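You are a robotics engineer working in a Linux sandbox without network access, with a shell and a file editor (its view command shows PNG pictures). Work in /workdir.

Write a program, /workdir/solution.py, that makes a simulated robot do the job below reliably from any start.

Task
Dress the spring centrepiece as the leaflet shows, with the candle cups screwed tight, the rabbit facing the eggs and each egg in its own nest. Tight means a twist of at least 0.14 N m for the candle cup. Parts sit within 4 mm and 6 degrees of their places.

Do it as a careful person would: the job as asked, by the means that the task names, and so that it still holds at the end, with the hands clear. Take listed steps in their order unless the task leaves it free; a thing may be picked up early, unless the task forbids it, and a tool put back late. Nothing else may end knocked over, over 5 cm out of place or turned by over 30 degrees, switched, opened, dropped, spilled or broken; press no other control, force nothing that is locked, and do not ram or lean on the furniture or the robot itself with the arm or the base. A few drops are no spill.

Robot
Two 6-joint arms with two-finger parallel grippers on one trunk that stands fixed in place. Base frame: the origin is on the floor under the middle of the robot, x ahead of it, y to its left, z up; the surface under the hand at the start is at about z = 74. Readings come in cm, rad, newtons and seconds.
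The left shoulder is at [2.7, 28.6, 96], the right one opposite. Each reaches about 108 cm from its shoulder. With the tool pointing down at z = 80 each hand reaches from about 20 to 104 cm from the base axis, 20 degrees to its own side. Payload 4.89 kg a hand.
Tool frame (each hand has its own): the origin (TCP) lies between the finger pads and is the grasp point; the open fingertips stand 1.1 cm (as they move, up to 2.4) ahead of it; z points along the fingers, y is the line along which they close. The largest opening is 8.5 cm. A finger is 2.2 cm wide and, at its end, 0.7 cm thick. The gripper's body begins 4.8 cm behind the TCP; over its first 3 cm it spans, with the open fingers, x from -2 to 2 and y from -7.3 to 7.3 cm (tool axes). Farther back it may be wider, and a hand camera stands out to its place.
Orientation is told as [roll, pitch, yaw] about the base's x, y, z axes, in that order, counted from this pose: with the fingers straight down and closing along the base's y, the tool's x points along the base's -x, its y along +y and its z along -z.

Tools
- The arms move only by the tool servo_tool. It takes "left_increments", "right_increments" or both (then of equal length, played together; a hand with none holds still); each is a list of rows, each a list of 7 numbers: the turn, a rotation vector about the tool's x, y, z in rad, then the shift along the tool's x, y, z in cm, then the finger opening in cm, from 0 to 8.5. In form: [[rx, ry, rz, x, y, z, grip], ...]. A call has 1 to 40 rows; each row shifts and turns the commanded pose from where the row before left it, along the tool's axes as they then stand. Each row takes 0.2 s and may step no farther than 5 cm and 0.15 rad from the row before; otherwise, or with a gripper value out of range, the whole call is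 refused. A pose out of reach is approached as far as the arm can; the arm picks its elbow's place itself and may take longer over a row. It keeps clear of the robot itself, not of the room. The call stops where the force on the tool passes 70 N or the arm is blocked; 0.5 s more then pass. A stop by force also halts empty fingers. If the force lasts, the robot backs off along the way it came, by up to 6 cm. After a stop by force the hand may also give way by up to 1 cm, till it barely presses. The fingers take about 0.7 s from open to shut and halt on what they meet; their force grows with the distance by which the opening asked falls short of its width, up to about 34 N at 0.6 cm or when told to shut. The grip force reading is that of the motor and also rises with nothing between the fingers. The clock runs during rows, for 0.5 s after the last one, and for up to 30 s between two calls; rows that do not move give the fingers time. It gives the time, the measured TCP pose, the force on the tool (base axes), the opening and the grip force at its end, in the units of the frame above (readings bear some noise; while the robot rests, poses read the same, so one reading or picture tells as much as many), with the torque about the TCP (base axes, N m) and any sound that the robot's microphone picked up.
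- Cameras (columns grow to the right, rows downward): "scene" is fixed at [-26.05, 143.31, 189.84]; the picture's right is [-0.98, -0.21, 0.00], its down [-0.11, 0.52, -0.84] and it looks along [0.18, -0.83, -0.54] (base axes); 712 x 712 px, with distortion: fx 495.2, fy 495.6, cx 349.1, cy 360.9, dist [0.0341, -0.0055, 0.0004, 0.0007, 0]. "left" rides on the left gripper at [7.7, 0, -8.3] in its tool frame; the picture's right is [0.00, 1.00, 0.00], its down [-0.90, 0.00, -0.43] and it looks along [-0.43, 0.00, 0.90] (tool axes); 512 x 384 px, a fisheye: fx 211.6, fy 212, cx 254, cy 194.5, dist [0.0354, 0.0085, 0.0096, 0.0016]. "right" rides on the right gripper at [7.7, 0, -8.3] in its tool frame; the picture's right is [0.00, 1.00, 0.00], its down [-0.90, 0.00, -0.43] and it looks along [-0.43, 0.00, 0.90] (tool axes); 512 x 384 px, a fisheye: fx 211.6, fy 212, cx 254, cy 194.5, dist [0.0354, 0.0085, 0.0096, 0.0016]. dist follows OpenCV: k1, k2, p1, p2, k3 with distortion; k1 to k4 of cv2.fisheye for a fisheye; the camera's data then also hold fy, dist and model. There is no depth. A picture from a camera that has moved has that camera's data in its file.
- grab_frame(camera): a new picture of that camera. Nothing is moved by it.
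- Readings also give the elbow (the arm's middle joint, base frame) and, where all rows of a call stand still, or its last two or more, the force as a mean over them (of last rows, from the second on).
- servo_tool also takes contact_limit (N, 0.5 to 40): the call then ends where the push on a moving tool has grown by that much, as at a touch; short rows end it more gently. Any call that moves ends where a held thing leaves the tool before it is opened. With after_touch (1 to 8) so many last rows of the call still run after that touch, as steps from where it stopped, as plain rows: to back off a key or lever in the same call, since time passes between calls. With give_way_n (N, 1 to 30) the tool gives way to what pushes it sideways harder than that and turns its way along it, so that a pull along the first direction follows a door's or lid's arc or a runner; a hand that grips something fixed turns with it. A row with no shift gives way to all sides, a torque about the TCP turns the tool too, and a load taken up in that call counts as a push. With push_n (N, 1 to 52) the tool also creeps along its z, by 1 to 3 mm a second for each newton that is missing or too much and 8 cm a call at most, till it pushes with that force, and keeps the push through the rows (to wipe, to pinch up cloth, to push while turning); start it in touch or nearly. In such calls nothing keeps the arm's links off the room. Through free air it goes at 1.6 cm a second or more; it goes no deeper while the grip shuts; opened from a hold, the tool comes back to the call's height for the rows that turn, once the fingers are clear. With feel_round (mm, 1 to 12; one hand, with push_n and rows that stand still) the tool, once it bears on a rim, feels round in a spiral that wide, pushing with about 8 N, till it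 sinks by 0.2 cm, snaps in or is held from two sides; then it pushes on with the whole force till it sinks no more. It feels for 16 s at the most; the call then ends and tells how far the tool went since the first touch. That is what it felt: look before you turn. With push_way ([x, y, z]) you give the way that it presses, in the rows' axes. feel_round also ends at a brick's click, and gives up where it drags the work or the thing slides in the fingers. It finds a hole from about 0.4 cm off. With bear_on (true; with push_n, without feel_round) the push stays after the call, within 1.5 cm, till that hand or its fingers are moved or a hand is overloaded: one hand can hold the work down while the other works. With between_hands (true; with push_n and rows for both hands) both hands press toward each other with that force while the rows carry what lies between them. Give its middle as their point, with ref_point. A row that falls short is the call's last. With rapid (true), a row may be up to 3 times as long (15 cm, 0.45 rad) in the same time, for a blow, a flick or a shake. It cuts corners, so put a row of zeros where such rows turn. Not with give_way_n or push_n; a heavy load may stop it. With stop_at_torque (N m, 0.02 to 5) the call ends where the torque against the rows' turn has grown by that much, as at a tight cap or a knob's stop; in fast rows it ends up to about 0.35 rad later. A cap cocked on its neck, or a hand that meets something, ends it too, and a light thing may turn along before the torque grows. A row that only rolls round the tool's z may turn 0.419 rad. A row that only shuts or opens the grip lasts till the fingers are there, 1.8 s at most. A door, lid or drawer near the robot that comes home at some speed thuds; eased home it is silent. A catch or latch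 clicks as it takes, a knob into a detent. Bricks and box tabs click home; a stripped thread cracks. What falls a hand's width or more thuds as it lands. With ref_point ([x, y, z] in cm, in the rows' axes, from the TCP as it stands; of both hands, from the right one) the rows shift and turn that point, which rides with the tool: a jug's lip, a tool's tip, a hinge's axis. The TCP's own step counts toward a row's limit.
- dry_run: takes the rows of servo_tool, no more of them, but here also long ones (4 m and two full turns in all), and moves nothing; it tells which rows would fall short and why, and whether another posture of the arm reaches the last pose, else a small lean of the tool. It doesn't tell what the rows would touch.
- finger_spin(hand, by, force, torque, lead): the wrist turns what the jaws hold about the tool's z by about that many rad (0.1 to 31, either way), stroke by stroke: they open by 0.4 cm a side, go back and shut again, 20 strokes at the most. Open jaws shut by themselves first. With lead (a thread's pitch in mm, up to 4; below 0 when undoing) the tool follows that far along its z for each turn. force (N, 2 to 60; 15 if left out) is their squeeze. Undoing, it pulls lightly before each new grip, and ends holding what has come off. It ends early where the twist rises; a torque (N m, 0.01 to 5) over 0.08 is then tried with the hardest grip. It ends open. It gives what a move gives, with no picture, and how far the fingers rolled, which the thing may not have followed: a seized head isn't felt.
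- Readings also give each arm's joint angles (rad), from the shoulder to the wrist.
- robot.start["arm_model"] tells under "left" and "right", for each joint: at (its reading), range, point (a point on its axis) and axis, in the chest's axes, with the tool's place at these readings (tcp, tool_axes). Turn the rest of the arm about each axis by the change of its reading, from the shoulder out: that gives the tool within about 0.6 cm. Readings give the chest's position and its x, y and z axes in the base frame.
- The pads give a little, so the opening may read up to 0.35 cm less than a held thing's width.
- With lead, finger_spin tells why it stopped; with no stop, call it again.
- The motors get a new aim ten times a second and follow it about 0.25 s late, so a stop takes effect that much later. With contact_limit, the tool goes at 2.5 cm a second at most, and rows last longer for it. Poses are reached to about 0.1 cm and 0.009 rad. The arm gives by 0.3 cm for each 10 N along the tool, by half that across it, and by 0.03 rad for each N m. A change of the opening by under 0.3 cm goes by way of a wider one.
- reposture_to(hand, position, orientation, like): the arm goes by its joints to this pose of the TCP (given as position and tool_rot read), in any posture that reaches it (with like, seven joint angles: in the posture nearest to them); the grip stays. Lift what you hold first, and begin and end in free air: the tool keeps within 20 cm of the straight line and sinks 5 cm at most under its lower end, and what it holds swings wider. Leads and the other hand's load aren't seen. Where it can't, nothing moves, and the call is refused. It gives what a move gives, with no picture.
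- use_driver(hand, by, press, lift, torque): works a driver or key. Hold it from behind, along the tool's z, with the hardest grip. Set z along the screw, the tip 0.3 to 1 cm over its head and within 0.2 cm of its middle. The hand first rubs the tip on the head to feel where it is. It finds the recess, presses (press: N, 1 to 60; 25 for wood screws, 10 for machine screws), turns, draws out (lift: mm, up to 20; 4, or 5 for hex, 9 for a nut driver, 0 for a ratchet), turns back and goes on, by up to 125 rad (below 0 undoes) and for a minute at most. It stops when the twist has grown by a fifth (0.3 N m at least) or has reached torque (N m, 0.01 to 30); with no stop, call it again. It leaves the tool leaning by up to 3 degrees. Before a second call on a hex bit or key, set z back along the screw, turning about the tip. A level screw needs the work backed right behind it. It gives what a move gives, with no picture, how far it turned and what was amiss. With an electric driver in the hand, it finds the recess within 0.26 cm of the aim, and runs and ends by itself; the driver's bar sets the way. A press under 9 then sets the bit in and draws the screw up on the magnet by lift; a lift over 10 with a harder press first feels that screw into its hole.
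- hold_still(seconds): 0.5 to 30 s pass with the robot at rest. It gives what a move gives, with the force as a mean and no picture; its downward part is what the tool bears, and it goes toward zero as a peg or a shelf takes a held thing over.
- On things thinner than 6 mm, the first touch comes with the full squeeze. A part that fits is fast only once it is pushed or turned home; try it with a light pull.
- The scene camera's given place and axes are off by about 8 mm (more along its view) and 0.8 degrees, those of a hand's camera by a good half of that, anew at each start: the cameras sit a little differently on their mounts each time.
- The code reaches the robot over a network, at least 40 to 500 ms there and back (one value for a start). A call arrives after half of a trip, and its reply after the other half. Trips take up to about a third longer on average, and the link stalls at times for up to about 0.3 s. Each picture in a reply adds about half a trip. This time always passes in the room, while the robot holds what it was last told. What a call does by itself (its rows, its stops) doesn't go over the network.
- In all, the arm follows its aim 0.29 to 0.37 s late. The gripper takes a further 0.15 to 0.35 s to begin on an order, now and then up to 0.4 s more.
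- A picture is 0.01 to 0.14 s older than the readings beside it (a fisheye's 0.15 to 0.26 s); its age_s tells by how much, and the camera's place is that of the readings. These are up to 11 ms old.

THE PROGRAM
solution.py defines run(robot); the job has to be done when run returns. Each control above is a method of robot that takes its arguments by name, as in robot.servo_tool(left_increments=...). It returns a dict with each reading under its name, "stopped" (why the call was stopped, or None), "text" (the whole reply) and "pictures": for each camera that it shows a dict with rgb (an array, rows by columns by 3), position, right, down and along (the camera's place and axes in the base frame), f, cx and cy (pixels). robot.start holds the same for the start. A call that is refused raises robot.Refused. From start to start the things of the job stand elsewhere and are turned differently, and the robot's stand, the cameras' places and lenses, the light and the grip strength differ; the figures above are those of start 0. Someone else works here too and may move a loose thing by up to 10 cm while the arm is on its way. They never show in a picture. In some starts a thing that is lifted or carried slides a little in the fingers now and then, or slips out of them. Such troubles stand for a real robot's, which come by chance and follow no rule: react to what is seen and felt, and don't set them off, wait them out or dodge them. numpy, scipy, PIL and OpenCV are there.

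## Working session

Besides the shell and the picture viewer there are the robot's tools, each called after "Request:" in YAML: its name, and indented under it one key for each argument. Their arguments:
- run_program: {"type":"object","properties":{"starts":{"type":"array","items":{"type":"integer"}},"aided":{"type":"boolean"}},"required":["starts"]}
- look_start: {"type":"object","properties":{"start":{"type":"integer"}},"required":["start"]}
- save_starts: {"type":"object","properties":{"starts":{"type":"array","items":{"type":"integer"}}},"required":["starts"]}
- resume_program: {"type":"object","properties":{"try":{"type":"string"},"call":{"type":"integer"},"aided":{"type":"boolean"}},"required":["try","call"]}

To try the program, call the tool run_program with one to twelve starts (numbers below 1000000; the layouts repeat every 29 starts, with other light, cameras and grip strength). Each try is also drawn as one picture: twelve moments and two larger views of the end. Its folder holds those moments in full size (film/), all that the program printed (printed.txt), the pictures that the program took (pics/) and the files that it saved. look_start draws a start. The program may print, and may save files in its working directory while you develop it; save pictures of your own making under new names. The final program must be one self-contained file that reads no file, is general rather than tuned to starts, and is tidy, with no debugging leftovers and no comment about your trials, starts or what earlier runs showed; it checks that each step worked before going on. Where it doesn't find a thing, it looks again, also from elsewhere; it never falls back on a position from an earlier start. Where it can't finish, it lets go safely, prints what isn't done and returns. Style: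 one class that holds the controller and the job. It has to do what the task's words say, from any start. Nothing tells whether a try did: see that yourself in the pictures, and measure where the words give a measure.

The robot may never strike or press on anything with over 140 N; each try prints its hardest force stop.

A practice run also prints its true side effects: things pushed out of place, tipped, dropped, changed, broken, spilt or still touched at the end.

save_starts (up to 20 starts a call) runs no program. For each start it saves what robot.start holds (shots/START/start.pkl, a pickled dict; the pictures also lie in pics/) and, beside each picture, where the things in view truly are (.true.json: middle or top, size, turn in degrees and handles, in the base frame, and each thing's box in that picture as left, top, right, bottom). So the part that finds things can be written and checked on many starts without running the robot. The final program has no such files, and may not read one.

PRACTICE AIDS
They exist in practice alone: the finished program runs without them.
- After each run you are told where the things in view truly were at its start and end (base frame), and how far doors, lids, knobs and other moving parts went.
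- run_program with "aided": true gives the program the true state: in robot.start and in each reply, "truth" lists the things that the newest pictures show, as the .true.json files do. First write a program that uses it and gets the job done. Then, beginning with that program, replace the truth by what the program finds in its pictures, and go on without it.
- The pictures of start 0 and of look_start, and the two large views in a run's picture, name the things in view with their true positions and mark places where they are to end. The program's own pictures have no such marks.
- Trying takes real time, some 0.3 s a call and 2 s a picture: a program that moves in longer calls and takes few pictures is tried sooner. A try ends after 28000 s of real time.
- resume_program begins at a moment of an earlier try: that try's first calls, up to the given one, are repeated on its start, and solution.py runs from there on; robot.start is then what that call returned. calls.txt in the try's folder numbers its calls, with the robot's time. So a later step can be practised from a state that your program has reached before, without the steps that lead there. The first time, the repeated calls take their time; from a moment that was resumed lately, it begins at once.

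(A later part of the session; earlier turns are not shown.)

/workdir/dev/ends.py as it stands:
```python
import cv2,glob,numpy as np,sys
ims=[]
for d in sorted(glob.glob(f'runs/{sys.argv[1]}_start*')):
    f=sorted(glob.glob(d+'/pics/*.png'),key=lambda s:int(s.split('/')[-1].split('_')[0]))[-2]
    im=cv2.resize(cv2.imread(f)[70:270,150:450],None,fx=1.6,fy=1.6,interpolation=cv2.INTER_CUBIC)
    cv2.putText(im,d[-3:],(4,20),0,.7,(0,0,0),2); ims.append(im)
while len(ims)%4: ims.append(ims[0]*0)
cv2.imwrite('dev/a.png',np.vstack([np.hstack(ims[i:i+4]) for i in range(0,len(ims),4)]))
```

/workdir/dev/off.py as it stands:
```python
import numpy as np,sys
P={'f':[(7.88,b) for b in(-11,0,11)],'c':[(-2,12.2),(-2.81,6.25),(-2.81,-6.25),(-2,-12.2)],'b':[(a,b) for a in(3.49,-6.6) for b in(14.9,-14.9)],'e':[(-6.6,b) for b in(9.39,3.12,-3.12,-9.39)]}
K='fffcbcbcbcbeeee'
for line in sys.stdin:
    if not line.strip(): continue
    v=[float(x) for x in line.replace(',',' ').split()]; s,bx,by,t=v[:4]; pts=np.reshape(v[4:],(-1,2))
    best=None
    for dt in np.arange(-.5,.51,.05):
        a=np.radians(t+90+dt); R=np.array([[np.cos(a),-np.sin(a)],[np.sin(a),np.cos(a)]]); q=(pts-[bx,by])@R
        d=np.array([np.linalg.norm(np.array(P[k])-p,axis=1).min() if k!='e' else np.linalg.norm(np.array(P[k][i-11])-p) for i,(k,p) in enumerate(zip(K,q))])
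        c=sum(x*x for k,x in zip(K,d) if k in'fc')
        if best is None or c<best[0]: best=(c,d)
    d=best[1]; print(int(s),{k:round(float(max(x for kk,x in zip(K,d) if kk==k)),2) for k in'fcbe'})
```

Request:
run_program:
  starts: [224,225,226,227,228,229,230,231,232,233,234,235]

```text
start 224: the program ran to its end; ended at 1412 s after 566 calls; force stops 0; side effects: none; picture: runs/038_start224/film.png
truly, at the start (base frame, cm): moss bed middle [74.7, -5.7, 76.0], turned -91.0 degrees; picket fence middle [64.4, 21.1, 78.7], turned -90.0 degrees; picket fence middle [69.9, 21.1, 78.7], turned -90.0 degrees; picket fence middle [75.4, 21.1, 78.7], turned -90.0 degrees; wooden carrot middle [62.9, -28.5, 78.5], turned -91.0 degrees; boxwood ball middle [84.8, -34.0, 75.8], turned 155.0 degrees; wooden carrot middle [68.1, -28.6, 78.5], turned -91.0 degrees; boxwood ball middle [59.2, -43.4, 75.8], turned 63.0 degrees; wooden carrot middle [73.3, -28.7, 78.5], turned -91.0 degrees; boxwood ball middle [70.3, -51.7, 75.8], turned -74.0 degrees; wooden carrot middle [78.5, -28.9, 78.5], turned -91.0 degrees; boxwood ball middle [84.9, -43.4, 75.8], turned 107.0 degrees; wooden egg middle [56.9, -16.1, 76.4], turned 85.0 degrees; wooden egg middle [55.7, -26.0, 76.4], turned -116.0 degrees; wooden egg middle [60.1, -54.4, 76.4], turned -99.0 degrees; wooden egg middle [55.5, -33.4, 76.4], turned 59.0 degrees
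truly, at the end (base frame, cm): moss bed middle [74.6, -5.7, 76.0], turned -91.0 degrees; picket fence middle [82.4, -16.7, 78.9], turned -91.0 degrees; picket fence middle [82.5, -5.7, 78.9], turned -90.0 degrees; picket fence middle [82.6, 5.2, 78.9], turned -91.0 degrees; wooden carrot middle [72.7, 6.6, 78.7], turned -92.0 degrees; boxwood ball middle [67.8, -20.5, 78.8], turned 42.0 degrees; wooden carrot middle [71.8, 0.6, 78.7], turned -92.0 degrees; boxwood ball middle [78.3, 9.2, 78.8], turned 119.0 degrees; wooden carrot middle [71.8, -11.9, 78.7], turned -92.0 degrees; boxwood ball middle [77.9, -20.5, 78.8], turned 134.0 degrees; wooden carrot middle [72.5, -17.9, 78.7], turned -78.0 degrees; boxwood ball middle [68.2, 9.3, 78.8], turned -136.0 degrees; wooden egg middle [68.1, 3.9, 78.1], turned 162.0 degrees; wooden egg middle [67.9, -2.4, 78.1], turned -86.0 degrees; wooden egg middle [68.1, -8.7, 78.1], turned -71.0 degrees; wooden egg middle [68.0, -14.9, 78.1], turned 149.0 degrees
Trouble: the boxwood ball slipped out of the fingers.
The centrepiece is dressed.

start 225: the program ran to its end; ended at 1213 s after 473 calls; force stops 0; side effects: none; picture: runs/038_start225/film.png
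truly, at the start (base frame, cm): moss bed middle [67.4, -7.4, 76.0], turned -92.0 degrees; picket fence middle [62.4, 20.8, 78.7], turned -98.0 degrees; picket fence middle [67.8, 20.1, 78.7], turned -98.0 degrees; picket fence middle [73.3, 19.4, 78.7], turned -98.0 degrees; wooden carrot middle [62.3, -31.7, 78.5], turned -89.0 degrees; boxwood ball middle [72.6, -37.3, 78.6], turned 22.0 degrees; wooden carrot middle [67.5, -31.6, 78.5], turned -89.0 degrees; boxwood ball middle [65.8, -49.9, 75.8], turned -26.0 degrees; wooden carrot middle [72.7, -31.5, 78.5], turned -89.0 degrees; boxwood ball middle [51.6, -39.4, 75.8], turned 149.0 degrees; wooden carrot middle [77.9, -31.4, 78.5], turned -89.0 degrees; boxwood ball middle [80.3, -40.2, 75.8], turned -33.0 degrees; wooden egg middle [51.2, -28.0, 76.4], turned 150.0 degrees; wooden egg middle [47.4, -14.0, 76.4], turned -147.0 degrees; wooden egg middle [77.8, -48.3, 76.4], turned -141.0 degrees; wooden egg middle [48.9, -3.9, 76.4], turned 107.0 degrees
truly, at the end (base frame, cm): moss bed middle [67.3, -7.4, 76.0], turned -92.0 degrees; picket fence middle [74.9, -18.6, 78.9], turned -92.0 degrees; picket fence middle [75.3, -7.6, 78.9], turned -92.0 degrees; picket fence middle [75.5, 3.4, 78.9], turned -92.0 degrees; wooden carrot middle [65.7, 4.9, 78.7], turned -91.0 degrees; boxwood ball middle [71.3, 7.4, 78.8], turned 51.0 degrees; wooden carrot middle [64.7, -1.0, 78.7], turned -91.0 degrees; boxwood ball middle [61.2, 7.8, 78.8], turned 133.0 degrees; wooden carrot middle [65.0, -19.4, 78.7], turned -121.0 degrees; boxwood ball middle [70.3, -22.6, 78.8], turned 53.0 degrees; wooden carrot middle [64.3, -13.4, 78.7], turned -91.0 degrees; boxwood ball middle [60.4, -21.9, 78.8], turned 177.0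 degrees; wooden egg middle [61.0, 2.3, 78.1], turned -122.0 degrees; wooden egg middle [60.9, -3.9, 78.1], turned -135.0 degrees; wooden egg middle [60.6, -10.4, 78.1], turned -128.0 degrees; wooden egg middle [60.6, -16.4, 78.1], turned 164.0 degrees
The centrepiece is dressed.

start 226: the program ran to its end; ended at 1187 s after 491 calls; force stops 0; side effects: none; picture: runs/038_start226/film.png
truly, at the start (base frame, cm): moss bed middle [75.2, -13.6, 76.0], turned -88.0 degrees; picket fence middle [69.9, 18.8, 78.7], turned -79.0 degrees; picket fence middle [75.3, 19.9, 78.7], turned -79.0 degrees; picket fence middle [80.7, 21.0, 78.7], turned -79.0 degrees; wooden carrot middle [64.5, -36.0, 78.5], turned -90.0 degrees; boxwood ball middle [71.8, -51.4, 75.8], turned -143.0 degrees; wooden carrot middle [69.7, -36.0, 78.5], turned -90.0 degrees; boxwood ball middle [56.0, -44.2, 75.8], turned 118.0 degrees; wooden carrot middle [74.9, -36.0, 78.5], turned -90.0 degrees; boxwood ball middle [64.2, -48.2, 75.7], turned -46.0 degrees; wooden carrot middle [80.1, -36.0, 78.5], turned -90.0 degrees; boxwood ball middle [82.6, -49.4, 75.8], turned 34.0 degrees; wooden egg middle [59.3, -28.4, 76.4], turned -177.0 degrees; wooden egg middle [59.1, -57.6, 76.4], turned 13.0 degrees; wooden egg middle [54.0, -19.0, 76.4], turned 34.0 degrees; wooden egg middle [51.6, -0.3, 76.4], turned 85.0 degrees
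truly, at the end (base frame, cm): moss bed middle [75.2, -13.6, 76.0], turned -88.0 degrees; picket fence middle [83.4, -24.3, 78.9], turned -88.0 degrees; picket fence middle [83.1, -13.3, 78.9], turned -88.0 degrees; picket fence middle [82.7, -2.4, 78.9], turned -88.0 degrees; wooden carrot middle [72.8, -1.4, 78.7], turned -88.0 degrees; boxwood ball middle [68.1, 1.1, 78.8], turned 122.0 degrees; wooden carrot middle [72.2, -7.4, 78.7], turned -88.0 degrees; boxwood ball middle [78.4, 1.6, 78.8], turned 110.0 degrees; wooden carrot middle [72.6, -19.9, 78.7], turned -88.0 degrees; boxwood ball middle [79.4, -28.5, 78.8], turned 47.0 degrees; wooden carrot middle [73.6, -25.8, 78.7], turned -73.0 degrees; boxwood ball middle [69.0, -28.5, 78.8], turned 167.0 degrees; wooden egg middle [68.4, -4.3, 78.1], turned -86.0 degrees; wooden egg middle [68.6, -10.8, 78.1], turned 46.0 degrees; wooden egg middle [68.7, -17.0, 78.1], turned 19.0 degrees; wooden egg middle [68.8, -23.0, 78.1], turned 146.0 degrees
The centrepiece is dressed.

start 227: the program ran to its end; ended at 1161 s after 469 calls; force stops 0; side effects: none; picture: runs/038_start227/film.png
truly, at the start (base frame, cm): moss bed middle [68.6, -16.0, 76.0], turned -94.0 degrees; picket fence middle [67.0, 12.4, 78.7], turned -81.0 degrees; picket fence middle [72.4, 13.3, 78.7], turned -81.0 degrees; picket fence middle [77.8, 14.1, 78.7], turned -81.0 degrees; wooden carrot middle [59.9, -40.3, 78.5], turned -85.0 degrees; boxwood ball middle [50.5, -53.7, 75.8], turned -45.0 degrees; wooden carrot middle [65.1, -39.9, 78.5], turned -85.0 degrees; boxwood ball middle [85.9, -53.0, 75.8], turned 50.0 degrees; wooden carrot middle [70.3, -39.5, 78.5], turned -85.0 degrees; boxwood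 ball middle [75.5, -57.7, 75.8], turned 128.0 degrees; wooden carrot middle [75.5, -39.0, 78.5], turned -85.0 degrees; boxwood ball middle [45.0, -40.3, 75.8], turned 15.0 degrees; wooden egg middle [64.2, -64.3, 76.4], turned 107.0 degrees; wooden egg middle [53.0, -31.9, 76.4], turned 84.0 degrees; wooden egg middle [53.6, -45.7, 76.4], turned 146.0 degrees; wooden egg middle [47.6, -25.1, 76.4], turned -90.0 degrees
truly, at the end (base frame, cm): moss bed middle [68.5, -15.9, 76.0], turned -94.0 degrees; picket fence middle [75.6, -27.3, 78.9], turned -94.0 degrees; picket fence middle [76.3, -16.4, 78.9], turned -94.0 degrees; picket fence middle [77.2, -5.4, 78.9], turned -94.0 degrees; wooden carrot middle [67.4, -3.5, 78.7], turned -74.0 degrees; boxwood ball middle [71.0, -31.0, 78.8], turned 56.0 degrees; wooden carrot middle [66.2, -9.5, 78.7], turned -75.0 degrees; boxwood ball middle [60.8, -30.0, 78.8], turned 159.0 degrees; wooden carrot middle [65.3, -21.9, 78.7], turned -75.0 degrees; boxwood ball middle [63.2, -0.4, 78.8], turned 131.0 degrees; wooden carrot middle [65.7, -27.9, 78.7], turned -59.0 degrees; boxwood ball middle [73.1, -1.2, 78.8], turned 116.0 degrees; wooden egg middle [62.6, -6.2, 78.1], turned -137.0 degrees; wooden egg middle [62.3, -12.3, 78.1], turned 110.0 degrees; wooden egg middle [61.7, -18.6, 78.1], turned 158.0 degrees; wooden egg middle [61.4, -24.8, 78.1], turned -35.0 degrees
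The centrepiece is dressed.

start 228: the program ran to its end; ended at 1148 s after 501 calls; force stops 0; side effects: none; picture: runs/038_start228/film.png
truly, at the start (base frame, cm): moss bed middle [68.9, -7.3, 76.0], turned -94.0 degrees; picket fence middle [64.9, 19.9, 78.7], turned -73.0 degrees; picket fence middle [70.1, 21.6, 78.7], turned -73.0 degrees; picket fence middle [75.4, 23.2, 78.7], turned -73.0 degrees; wooden carrot middle [60.3, -30.8, 78.5], turned -88.0 degrees; boxwood ball middle [73.1, -46.7, 75.8], turned 123.0 degrees; wooden carrot middle [65.5, -30.6, 78.5], turned -88.0 degrees; boxwood ball middle [45.2, -36.8, 75.8], turned -165.0 degrees; wooden carrot middle [70.7, -30.4, 78.5], turned -88.0 degrees; boxwood ball middle [70.9, -36.4, 78.6], turned -88.0 degrees; wooden carrot middle [75.9, -30.2, 78.5], turned -88.0 degrees; boxwood ball middle [87.1, -40.3, 75.8], turned -55.0 degrees; wooden egg middle [49.5, 1.8, 76.4], turned 123.0 degrees; wooden egg middle [46.2, -24.6, 76.4], turned 56.0 degrees; wooden egg middle [62.0, -47.5, 76.4], turned 18.0 degrees; wooden egg middle [52.7, -44.6, 76.4], turned -34.0 degrees
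truly, at the end (base frame, cm): moss bed middle [68.9, -7.4, 76.0], turned -94.0 degrees; picket fence middle [75.9, -18.9, 78.9], turned -94.0 degrees; picket fence middle [76.8, -8.0, 78.9], turned -94.0 degrees; picket fence middle [77.6, 3.0, 78.9], turned -94.0 degrees; wooden carrot middle [67.8, 4.9, 78.7], turned -91.0 degrees; boxwood ball middle [63.3, 7.9, 78.8], turned 130.0 degrees; wooden carrot middle [66.5, -1.0, 78.7], turned -92.0 degrees; boxwood ball middle [71.4, -22.7, 78.8], turned 51.0 degrees; wooden carrot middle [66.0, -19.5, 78.7], turned -32.0 degrees; boxwood ball middle [73.5, 7.1, 78.8], turned -62.0 degrees; wooden carrot middle [65.6, -13.5, 78.7], turned -92.0 degrees; boxwood ball middle [61.5, -21.7, 78.8], turned 98.0 degrees; wooden egg middle [63.1, 2.5, 78.1], turned 58.0 degrees; wooden egg middle [62.6, -3.9, 78.1], turned 82.0 degrees; wooden egg middle [62.2, -10.1, 78.1], turned 29.0 degrees; wooden egg middle [61.8, -16.3, 78.1], turned 70.0 degrees
The centrepiece is dressed.

start 229: the program ran to its end; ended at 1254 s after 502 calls; force stops 0; side effects: none; picture: runs/038_start229/film.png
truly, at the start (base frame, cm): moss bed middle [59.2, -12.1, 76.0], turned -92.0 degrees; picket fence middle [58.3, 16.9, 78.7], turned -82.0 degrees; picket fence middle [63.8, 17.7, 78.7], turned -82.0 degrees; picket fence middle [69.2, 18.5, 78.7], turned -82.0 degrees; wooden carrot middle [49.1, -36.0, 78.5], turned -89.0 degrees; boxwood ball middle [38.2, -17.1, 75.8], turned 102.0 degrees; wooden carrot middle [54.3, -36.0, 78.5], turned -89.0 degrees; boxwood ball middle [74.2, -48.9, 75.8], turned 56.0 degrees; wooden carrot middle [59.5, -35.9, 78.5], turned -89.0 degrees; boxwood ball middle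 [39.5, -53.7, 75.8], turned -113.0 degrees; wooden carrot middle [64.7, -35.9, 78.5], turned -89.0 degrees; boxwood ball middle [59.5, -52.3, 75.8], turned -23.0 degrees; wooden egg middle [37.9, -34.0, 76.4], turned -97.0 degrees; wooden egg middle [42.2, -42.7, 76.4], turned 48.0 degrees; wooden egg middle [51.7, -49.2, 76.4], turned -17.0 degrees; wooden egg middle [42.4, -26.0, 76.4], turned -73.0 degrees
truly, at the end (base frame, cm): moss bed middle [59.2, -12.1, 76.0], turned -92.0 degrees; picket fence middle [66.7, -23.3, 78.9], turned -92.0 degrees; picket fence middle [67.1, -12.3, 78.9], turned -92.0 degrees; picket fence middle [67.5, -1.3, 78.9], turned -92.0 degrees; wooden carrot middle [57.6, 0.2, 78.7], turned -76.0 degrees; boxwood ball middle [62.3, -27.1, 78.8], turned 133.0 degrees; wooden carrot middle [56.8, -5.7, 78.8], turned -77.0 degrees; boxwood ball middle [53.1, 3.0, 78.8], turned 10.0 degrees; wooden carrot middle [56.3, -18.2, 78.7], turned -76.0 degrees; boxwood ball middle [52.1, -26.7, 78.8], turned 43.0 degrees; wooden carrot middle [56.8, -24.2, 78.7], turned -52.0 degrees; boxwood ball middle [63.1, 2.7, 78.8], turned 118.0 degrees; wooden egg middle [52.9, -2.5, 78.1], turned -1.0 degrees; wooden egg middle [52.7, -8.8, 78.1], turned 104.0 degrees; wooden egg middle [52.5, -15.0, 78.1], turned 12.0 degrees; wooden egg middle [52.2, -21.2, 78.1], turned 13.0 degrees
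The centrepiece is dressed.

start 230: the program ran to its end; ended at 1134 s after 532 calls; force stops 0; side effects: none; picture: runs/038_start230/film.png
truly, at the start (base frame, cm): moss bed middle [71.4, -1.3, 76.0], turned -87.0 degrees; picket fence middle [68.2, 29.4, 78.7], turned -103.0 degrees; picket fence middle [73.6, 28.1, 78.7], turned -103.0 degrees; picket fence middle [78.9, 26.9, 78.7], turned -103.0 degrees; wooden carrot middle [64.0, -24.4, 78.5], turned -90.0 degrees; boxwood ball middle [94.8, -36.6, 75.8], turned 82.0 degrees; wooden carrot middle [69.2, -24.4, 78.5], turned -90.0 degrees; boxwood ball middle [54.6, -36.4, 75.8], turned 104.0 degrees; wooden carrot middle [74.4, -24.4, 78.5], turned -90.0 degrees; boxwood ball middle [68.1, -46.8, 75.8], turned -100.0 degrees; wooden carrot middle [79.6, -24.4, 78.5], turned -90.0 degrees; boxwood ball middle [49.8, -27.5, 75.8], turned -126.0 degrees; wooden egg middle [53.8, -16.3, 76.4], turned 161.0 degrees; wooden egg middle [55.1, -10.0, 76.4], turned -178.0 degrees; wooden egg middle [52.3, -4.1, 76.4], turned 7.0 degrees; wooden egg middle [53.6, 3.6, 76.4], turned 53.0 degrees
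truly, at the end (base frame, cm): moss bed middle [71.3, -1.3, 76.0], turned -87.0 degrees; picket fence middle [79.7, -11.9, 78.9], turned 93.0 degrees; picket fence middle [79.2, -0.9, 78.9], turned 93.0 degrees; picket fence middle [78.6, 10.2, 78.9], turned 93.0 degrees; wooden carrot middle [68.6, 10.7, 78.7], turned -87.0 degrees; boxwood ball middle [65.5, -16.5, 78.8], turned -128.0 degrees; wooden carrot middle [68.2, 4.8, 78.7], turned -88.0 degrees; boxwood ball middle [74.0, 13.7, 78.8], turned 121.0 degrees; wooden carrot middle [68.8, -7.7, 78.7], turned -87.0 degrees; boxwood ball middle [63.9, 13.3, 78.8], turned -132.0 degrees; wooden carrot middle [70.0, -13.6, 78.7], turned -73.0 degrees; boxwood ball middle [75.6, -16.0, 78.8], turned 62.0 degrees; wooden egg middle [64.3, 7.8, 78.1], turned -121.0 degrees; wooden egg middle [64.6, 1.4, 78.1], turned -161.0 degrees; wooden egg middle [64.8, -4.7, 78.1], turned -19.0 degrees; wooden egg middle [65.2, -10.9, 78.1], turned -5.0 degrees
The centrepiece is dressed.

start 231: the program ran to its end; ended at 1410 s after 539 calls; force stops 0; side effects: none; picture: runs/038_start231/film.png
truly, at the start (base frame, cm): moss bed middle [72.2, -10.6, 76.0], turned -93.0 degrees; picket fence middle [66.7, 17.2, 78.7], turned -92.0 degrees; picket fence middle [72.2, 17.0, 78.7], turned -92.0 degrees; picket fence middle [77.7, 16.9, 78.7], turned -92.0 degrees; wooden carrot middle [60.4, -39.6, 78.5], turned -70.0 degrees; boxwood ball middle [74.9, -44.9, 76.3], turned -41.0 degrees; wooden carrot middle [65.3, -37.9, 78.5], turned -70.0 degrees; boxwood ball middle [90.3, -34.9, 75.8], turned -179.0 degrees; wooden carrot middle [70.2, -36.1, 78.5], turned -70.0 degrees; boxwood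 ball middle [79.4, -39.4, 76.9], turned -2.0 degrees; wooden carrot middle [75.1, -34.4, 78.5], turned -70.0 degrees; boxwood ball middle [48.6, -34.0, 75.8], turned 91.0 degrees; wooden egg middle [49.9, -39.5, 76.4], turned 3.0 degrees; wooden egg middle [49.9, -50.6, 76.4], turned -132.0 degrees; wooden egg middle [55.2, -24.7, 76.4], turned 79.0 degrees; wooden egg middle [55.4, -18.5, 76.4], turned -47.0 degrees
truly, at the end (base frame, cm): moss bed middle [72.1, -10.6, 76.0], turned -93.0 degrees; picket fence middle [79.5, -21.9, 78.9], turned -93.0 degrees; picket fence middle [80.0, -10.9, 78.9], turned -93.0 degrees; picket fence middle [80.5, -0.1, 78.9], turned -93.0 degrees; wooden carrot middle [70.7, 1.7, 78.7], turned -58.0 degrees; boxwood ball middle [64.8, -25.2, 78.8], turned -171.0 degrees; wooden carrot middle [69.7, -4.3, 78.7], turned -59.0 degrees; boxwood ball middle [66.3, 4.6, 78.8], turned -168.0 degrees; wooden carrot middle [69.1, -16.7, 78.7], turned -73.0 degrees; boxwood ball middle [76.4, 4.1, 78.8], turned 176.0 degrees; wooden carrot middle [69.5, -22.7, 78.7], turned -59.0 degrees; boxwood ball middle [74.9, -25.6, 78.8], turned 58.0 degrees; wooden egg middle [66.0, -0.9, 78.1], turned 104.0 degrees; wooden egg middle [65.6, -7.1, 78.1], turned -75.0 degrees; wooden egg middle [65.5, -13.5, 78.1], turned 75.0 degrees; wooden egg middle [65.0, -19.7, 78.1], turned 10.0 degrees
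Trouble: the fingers missed the candle cup.
The centrepiece is dressed.

start 232: the program ran to its end; ended at 1237 s after 472 calls; force stops 0; side effects: none; picture: runs/038_start232/film.png
truly, at the start (base frame, cm): moss bed middle [77.4, -11.1, 76.0], turned -85.0 degrees; picket fence middle [69.7, 20.4, 78.7], turned -95.0 degrees; picket fence middle [75.2, 19.9, 78.7], turned -95.0 degrees; picket fence middle [80.7, 19.5, 78.7], turned -95.0 degrees; wooden carrot middle [69.5, -36.0, 78.5], turned -90.0 degrees; boxwood ball middle [99.7, -47.7, 75.8], turned 0.0 degrees; wooden carrot middle [74.7, -36.0, 78.5], turned -90.0 degrees; boxwood ball middle [80.0, -45.7, 76.4], turned -48.0 degrees; wooden carrot middle [79.9, -36.0, 78.5], turned -90.0 degrees; boxwood ball middle [59.1, -33.7, 75.8], turned 48.0 degrees; wooden carrot middle [85.1, -36.0, 78.5], turned -90.0 degrees; boxwood ball middle [68.1, -50.2, 75.8], turned 26.0 degrees; wooden egg middle [59.2, -51.0, 76.4], turned -104.0 degrees; wooden egg middle [68.2, -58.2, 76.4], turned -99.0 degrees; wooden egg middle [76.9, -54.1, 76.4], turned -154.0 degrees; wooden egg middle [56.6, -21.2, 76.4], turned 164.0 degrees
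truly, at the end (base frame, cm): moss bed middle [77.4, -11.2, 76.0], turned -85.0 degrees; picket fence middle [86.2, -21.5, 78.9], turned -85.0 degrees; picket fence middle [85.2, -10.5, 78.9], turned -86.0 degrees; picket fence middle [84.3, 0.4, 78.9], turned -85.0 degrees; wooden carrot middle [74.4, 0.8, 78.7], turned -86.0 degrees; boxwood ball middle [82.1, -25.7, 78.8], turned 170.0 degrees; wooden carrot middle [74.1, -5.1, 78.7], turned -86.0 degrees; boxwood ball middle [72.0, -26.5, 78.8], turned -176.0 degrees; wooden carrot middle [75.1, -17.6, 78.7], turned -85.0 degrees; boxwood ball middle [79.8, 4.0, 78.8], turned 126.0 degrees; wooden carrot middle [76.3, -23.5, 78.7], turned -70.0 degrees; boxwood ball middle [69.6, 3.1, 78.8], turned 95.0 degrees; wooden egg middle [70.0, -2.3, 78.1], turned 20.0 degrees; wooden egg middle [70.7, -8.6, 78.1], turned -65.0 degrees; wooden egg middle [71.0, -14.8, 78.1], turned -134.0 degrees; wooden egg middle [71.5, -21.1, 78.1], turned -116.0 degrees
The centrepiece is dressed.

start 233: the program ran to its end; ended at 1141 s after 490 calls; force stops 0; side effects: none; picture: runs/038_start233/film.png
truly, at the start (base frame, cm): moss bed middle [60.7, 3.9, 76.0], turned -92.0 degrees; picket fence middle [61.9, 34.1, 78.7], turned -83.0 degrees; picket fence middle [67.4, 34.8, 78.7], turned -83.0 degrees; picket fence middle [72.8, 35.4, 78.7], turned -83.0 degrees; wooden carrot middle [54.1, -19.8, 78.5], turned -100.0 degrees; boxwood ball middle [65.7, -40.6, 75.8], turned 141.0 degrees; wooden carrot middle [59.2, -20.7, 78.5], turned -100.0 degrees; boxwood ball middle [42.7, -18.9, 75.8], turned -15.0 degrees; wooden carrot middle [64.4, -21.6, 78.5], turned -100.0 degrees; boxwood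 ball middle [80.0, -28.0, 75.8], turned 113.0 degrees; wooden carrot middle [69.5, -22.5, 78.5], turned -100.0 degrees; boxwood ball middle [74.9, -20.3, 75.8], turned -172.0 degrees; wooden egg middle [44.6, -27.0, 76.4], turned 99.0 degrees; wooden egg middle [44.2, -1.7, 76.4], turned 167.0 degrees; wooden egg middle [50.7, -41.9, 76.4], turned -119.0 degrees; wooden egg middle [45.5, -8.2, 76.4], turned -89.0 degrees
truly, at the end (base frame, cm): moss bed middle [60.6, 3.9, 76.0], turned -92.0 degrees; picket fence middle [68.2, -7.3, 78.9], turned -92.0 degrees; picket fence middle [68.5, 3.7, 78.9], turned -92.0 degrees; picket fence middle [68.8, 14.6, 78.9], turned -92.0 degrees; wooden carrot middle [58.9, 16.1, 78.7], turned -71.0 degrees; boxwood ball middle [64.5, 18.6, 78.8], turned 118.0 degrees; wooden carrot middle [58.0, 10.2, 78.7], turned -116.0 degrees; boxwood ball middle [53.6, -10.9, 78.8], turned -167.0 degrees; wooden carrot middle [57.7, -2.2, 78.7], turned -102.0 degrees; boxwood ball middle [63.6, -11.1, 78.8], turned 104.0 degrees; wooden carrot middle [58.3, -8.2, 78.7], turned -87.0 degrees; boxwood ball middle [54.4, 19.0, 78.8], turned -32.0 degrees; wooden egg middle [54.4, 13.5, 78.1], turned -172.0 degrees; wooden egg middle [54.2, 7.1, 78.1], turned -165.0 degrees; wooden egg middle [54.0, 1.0, 78.1], turned -107.0 degrees; wooden egg middle [53.8, -5.3, 78.1], turned -31.0 degrees
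The centrepiece is dressed.

start 234: the program ran to its end; ended at 1382 s after 511 calls; force stops 0; side effects: none; picture: runs/038_start234/film.png
truly, at the start (base frame, cm): moss bed middle [60.8, -7.0, 76.0], turned -90.0 degrees; picket fence middle [55.6, 20.7, 78.7], turned -95.0 degrees; picket fence middle [61.1, 20.3, 78.7], turned -95.0 degrees; picket fence middle [66.6, 19.8, 78.7], turned -95.0 degrees; wooden carrot middle [56.2, -32.5, 78.5], turned -90.0 degrees; boxwood ball middle [56.2, -38.5, 78.6], turned -90.0 degrees; wooden carrot middle [61.4, -32.5, 78.5], turned -90.0 degrees; boxwood ball middle [74.1, -47.6, 75.8], turned 133.0 degrees; wooden carrot middle [66.6, -32.5, 78.5], turned -90.0 degrees; boxwood ball middle [45.8, -43.9, 75.8], turned -126.0 degrees; wooden carrot middle [71.8, -32.5, 78.5], turned -90.0 degrees; boxwood ball middle [75.0, -22.4, 75.8], turned 161.0 degrees; wooden egg middle [43.6, -10.4, 76.4], turned -10.0 degrees; wooden egg middle [54.2, -46.2, 76.4], turned 140.0 degrees; wooden egg middle [45.7, -30.0, 76.4], turned -172.0 degrees; wooden egg middle [45.1, 0.5, 76.4], turned 86.0 degrees
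truly, at the end (base frame, cm): moss bed middle [60.7, -7.0, 76.0], turned -90.0 degrees; picket fence middle [68.6, -7.1, 78.9], turned -90.0 degrees; picket fence middle [68.6, -18.0, 78.9], turned -90.0 degrees; picket fence middle [68.6, 3.9, 78.9], turned -90.0 degrees; wooden carrot middle [58.8, 5.2, 78.7], turned -45.0 degrees; boxwood ball middle [64.2, 7.9, 78.8], turned -46.0 degrees; wooden carrot middle [57.9, -0.8, 78.7], turned -90.0 degrees; boxwood ball middle [64.2, -22.0, 78.8], turned 135.0 degrees; wooden carrot middle [58.0, -13.3, 78.7], turned -91.0 degrees; boxwood ball middle [54.2, 7.9, 78.8], turned 15.0 degrees; wooden carrot middle [58.8, -19.2, 78.7], turned -75.0 degrees; boxwood ball middle [54.0, -21.9, 78.8], turned -179.0 degrees; wooden egg middle [54.2, 2.4, 78.1], turned 48.0 degrees; wooden egg middle [54.0, -4.0, 78.1], turned -174.0 degrees; wooden egg middle [54.0, -10.1, 78.1], turned -173.0 degrees; wooden egg middle [54.2, -16.4, 78.1], turned 145.0 degrees
The centrepiece is dressed.

start 235: the program ran to its end; ended at 1276 s after 503 calls; force stops 0; side effects: none; picture: runs/038_start235/film.png
truly, at the start (base frame, cm): moss bed middle [73.7, -17.1, 76.0], turned -97.0 degrees; picket fence middle [70.2, 10.6, 78.7], turned -90.0 degrees; picket fence middle [75.7, 10.6, 78.7], turned -90.0 degrees; picket fence middle [81.2, 10.6, 78.7], turned -90.0 degrees; wooden carrot middle [64.5, -41.0, 78.5], turned -90.0 degrees; boxwood ball middle [89.4, -49.3, 75.8], turned -57.0 degrees; wooden carrot middle [69.7, -41.0, 78.5], turned -90.0 degrees; boxwood ball middle [71.2, -51.7, 76.4], turned 3.0 degrees; wooden carrot middle [74.9, -41.0, 78.5], turned -90.0 degrees; boxwood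 ball middle [64.9, -56.4, 75.8], turned -173.0 degrees; wooden carrot middle [80.1, -41.0, 78.5], turned -90.0 degrees; boxwood ball middle [55.4, -59.3, 75.8], turned 77.0 degrees; wooden egg middle [55.6, -37.4, 76.4], turned -1.0 degrees; wooden egg middle [57.5, -52.1, 76.4], turned 90.0 degrees; wooden egg middle [52.6, -46.1, 76.4], turned 45.0 degrees; wooden egg middle [56.2, -30.3, 76.4], turned -11.0 degrees
truly, at the end (base frame, cm): moss bed middle [73.7, -17.1, 76.0], turned -97.0 degrees; picket fence middle [80.2, -29.0, 78.9], turned -97.0 degrees; picket fence middle [81.6, -18.0, 78.9], turned -97.0 degrees; picket fence middle [82.9, -7.1, 78.9], turned -97.0 degrees; wooden carrot middle [73.2, -4.7, 78.7], turned -82.0 degrees; boxwood ball middle [75.6, -32.4, 78.8], turned 52.0 degrees; wooden carrot middle [71.7, -10.5, 78.7], turned -82.0 degrees; boxwood ball middle [65.3, -31.0, 78.8], turned 98.0 degrees; wooden carrot middle [70.2, -23.0, 78.7], turned -82.0 degrees; boxwood ball middle [68.9, -1.5, 78.8], turned 118.0 degrees; wooden carrot middle [70.3, -28.9, 78.7], turned -67.0 degrees; boxwood ball middle [78.9, -2.7, 78.8], turned 112.0 degrees; wooden egg middle [68.4, -6.9, 78.1], turned 98.0 degrees; wooden egg middle [67.5, -13.2, 78.1], turned 143.0 degrees; wooden egg middle [66.8, -19.4, 78.1], turned 52.0 degrees; wooden egg middle [66.0, -25.7, 78.1], turned 71.0 degrees
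The centrepiece is dressed.
```

```bash
cd /workdir && python dev/off.py <<'E'
224 74.6 -5.7 -91 82.4 -16.7 82.5 -5.7 82.6 5.2 72.7 6.6 67.8 -20.5 71.8 0.6 78.3 9.2 71.8 -11.9 77.9 -20.5 72.5 -17.9 68.2 9.3 68.1 3.9 67.9 -2.4 68.1 -8.7 68.0 -14.9
225 67.3 -7.4 -92 74.9 -18.6 75.3 -7.6 75.5 3.4 65.7 4.9 71.3 7.4 64.7 -1.0 61.2 7.8 65.0 -19.4 70.3 -22.6 64.3 -13.4 60.4 -21.9 61.0 2.3 60.9 -3.9 60.6 -10.4 60.6 -16.4
226 75.2 -13.6 -88 83.4 -24.3 83.1 -13.3 82.7 -2.4 72.8 -1.4 68.1 1.1 72.2 -7.4 78.4 1.6 72.6 -19.9 79.4 -28.5 73.6 -25.8 69.0 -28.5 68.4 -4.3 68.6 -10.8 68.7 -17.0 68.8 -23.0
227 68.5 -15.9 -94 75.6 -27.3 76.3 -16.4 77.2 -5.4 67.4 -3.5 71.0 -31.0 66.2 -9.5 60.8 -30.0 65.3 -21.9 63.2 -0.4 65.7 -27.9 73.1 -1.2 62.6 -6.2 62.3 -12.3 61.7 -18.6 61.4 -24.8
228 68.9 -7.4 -94 75.9 -18.9 76.8 -8.0 77.6 3.0 67.8 4.9 63.3 7.9 66.5 -1.0 71.4 -22.7 66.0 -19.5 73.5 7.1 65.6 -13.5 61.5 -21.7 63.1 2.5 62.6 -3.9 62.2 -10.1 61.8 -16.3
229 59.2 -12.1 -92 66.7 -23.3 67.1 -12.3 67.5 -1.3 57.6 0.2 62.3 -27.1 56.8 -5.7 53.1 3.0 56.3 -18.2 52.1 -26.7 56.8 -24.2 63.1 2.7 52.9 -2.5 52.7 -8.8 52.5 -15.0 52.2 -21.2
230 71.3 -1.3 -87 79.7 -11.9 79.2 -0.9 78.6 10.2 68.6 10.7 65.5 -16.5 68.2 4.8 74.0 13.7 68.8 -7.7 63.9 13.3 70.0 -13.6 75.6 -16.0 64.3 7.8 64.6 1.4 64.8 -4.7 65.2 -10.9
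231 72.1 -10.6 -93 79.5 -21.9 80.0 -10.9 80.5 -0.1 70.7 1.7 64.8 -25.2 69.7 -4.3 66.3 4.6 69.1 -16.7 76.4 4.1 69.5 -22.7 74.9 -25.6 66.0 -0.9 65.6 -7.1 65.5 -13.5 65.0 -19.7
232 77.4 -11.2 -85 86.2 -21.5 85.2 -10.5 84.3 0.4 74.4 0.8 82.1 -25.7 74.1 -5.1 72.0 -26.5 75.1 -17.6 79.8 4.0 76.3 -23.5 69.6 3.1 70.0 -2.3 70.7 -8.6 71.0 -14.8 71.5 -21.1
233 60.6 3.9 -92 68.2 -7.3 68.5 3.7 68.8 14.6 58.9 16.1 64.5 18.6 58.0 10.2 53.6 -10.9 57.7 -2.2 63.6 -11.1 58.3 -8.2 54.4 19.0 54.4 13.5 54.2 7.1 54.0 1.0 53.8 -5.3
234 60.7 -7.0 -90 68.6 -7.1 68.6 -18.0 68.6 3.9 58.8 5.2 64.2 7.9 57.9 -0.8 64.2 -22.0 58.0 -13.3 54.2 7.9 58.8 -19.2 54.0 -21.9 54.2 2.4 54.0 -4.0 54.0 -10.1 54.2 -16.4
235 73.7 -17.1 -97 80.2 -29.0 81.6 -18.0 82.9 -7.1 73.2 -4.7 75.6 -32.4 71.7 -10.5 65.3 -31.0 70.2 -23.0 68.9 -1.5 70.3 -28.9 78.9 -2.7 68.4 -6.9 67.5 -13.2 66.8 -19.4 66.0 -25.7
E
python dev/ends.py 038
```

```text
224 {'f': 0.07, 'c': 0.08, 'b': 0.14, 'e': 0.18}
225 {'f': 0.13, 'c': 0.17, 'b': 0.24, 'e': 0.26}
226 {'f': 0.05, 'c': 0.07, 'b': 0.27, 'e': 0.23}
227 {'f': 0.12, 'c': 0.11, 'b': 0.32, 'e': 0.17}
228 {'f': 0.07, 'c': 0.08, 'b': 0.28, 'e': 0.17}
229 {'f': 0.09, 'c': 0.21, 'b': 0.11, 'e': 0.11}
230 {'f': 0.09, 'c': 0.09, 'b': 0.08, 'e': 0.13}
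231 {'f': 0.12, 'c': 0.14, 'b': 0.11, 'e': 0.17}
232 {'f': 0.08, 'c': 0.11, 'b': 0.16, 'e': 0.14}
233 {'f': 0.09, 'c': 0.11, 'b': 0.1, 'e': 0.15}
234 {'f': 0.1, 'c': 0.13, 'b': 0.1, 'e': 0.16}
235 {'f': 0.09, 'c': 0.09, 'b': 0.24, 'e': 0.15}
```

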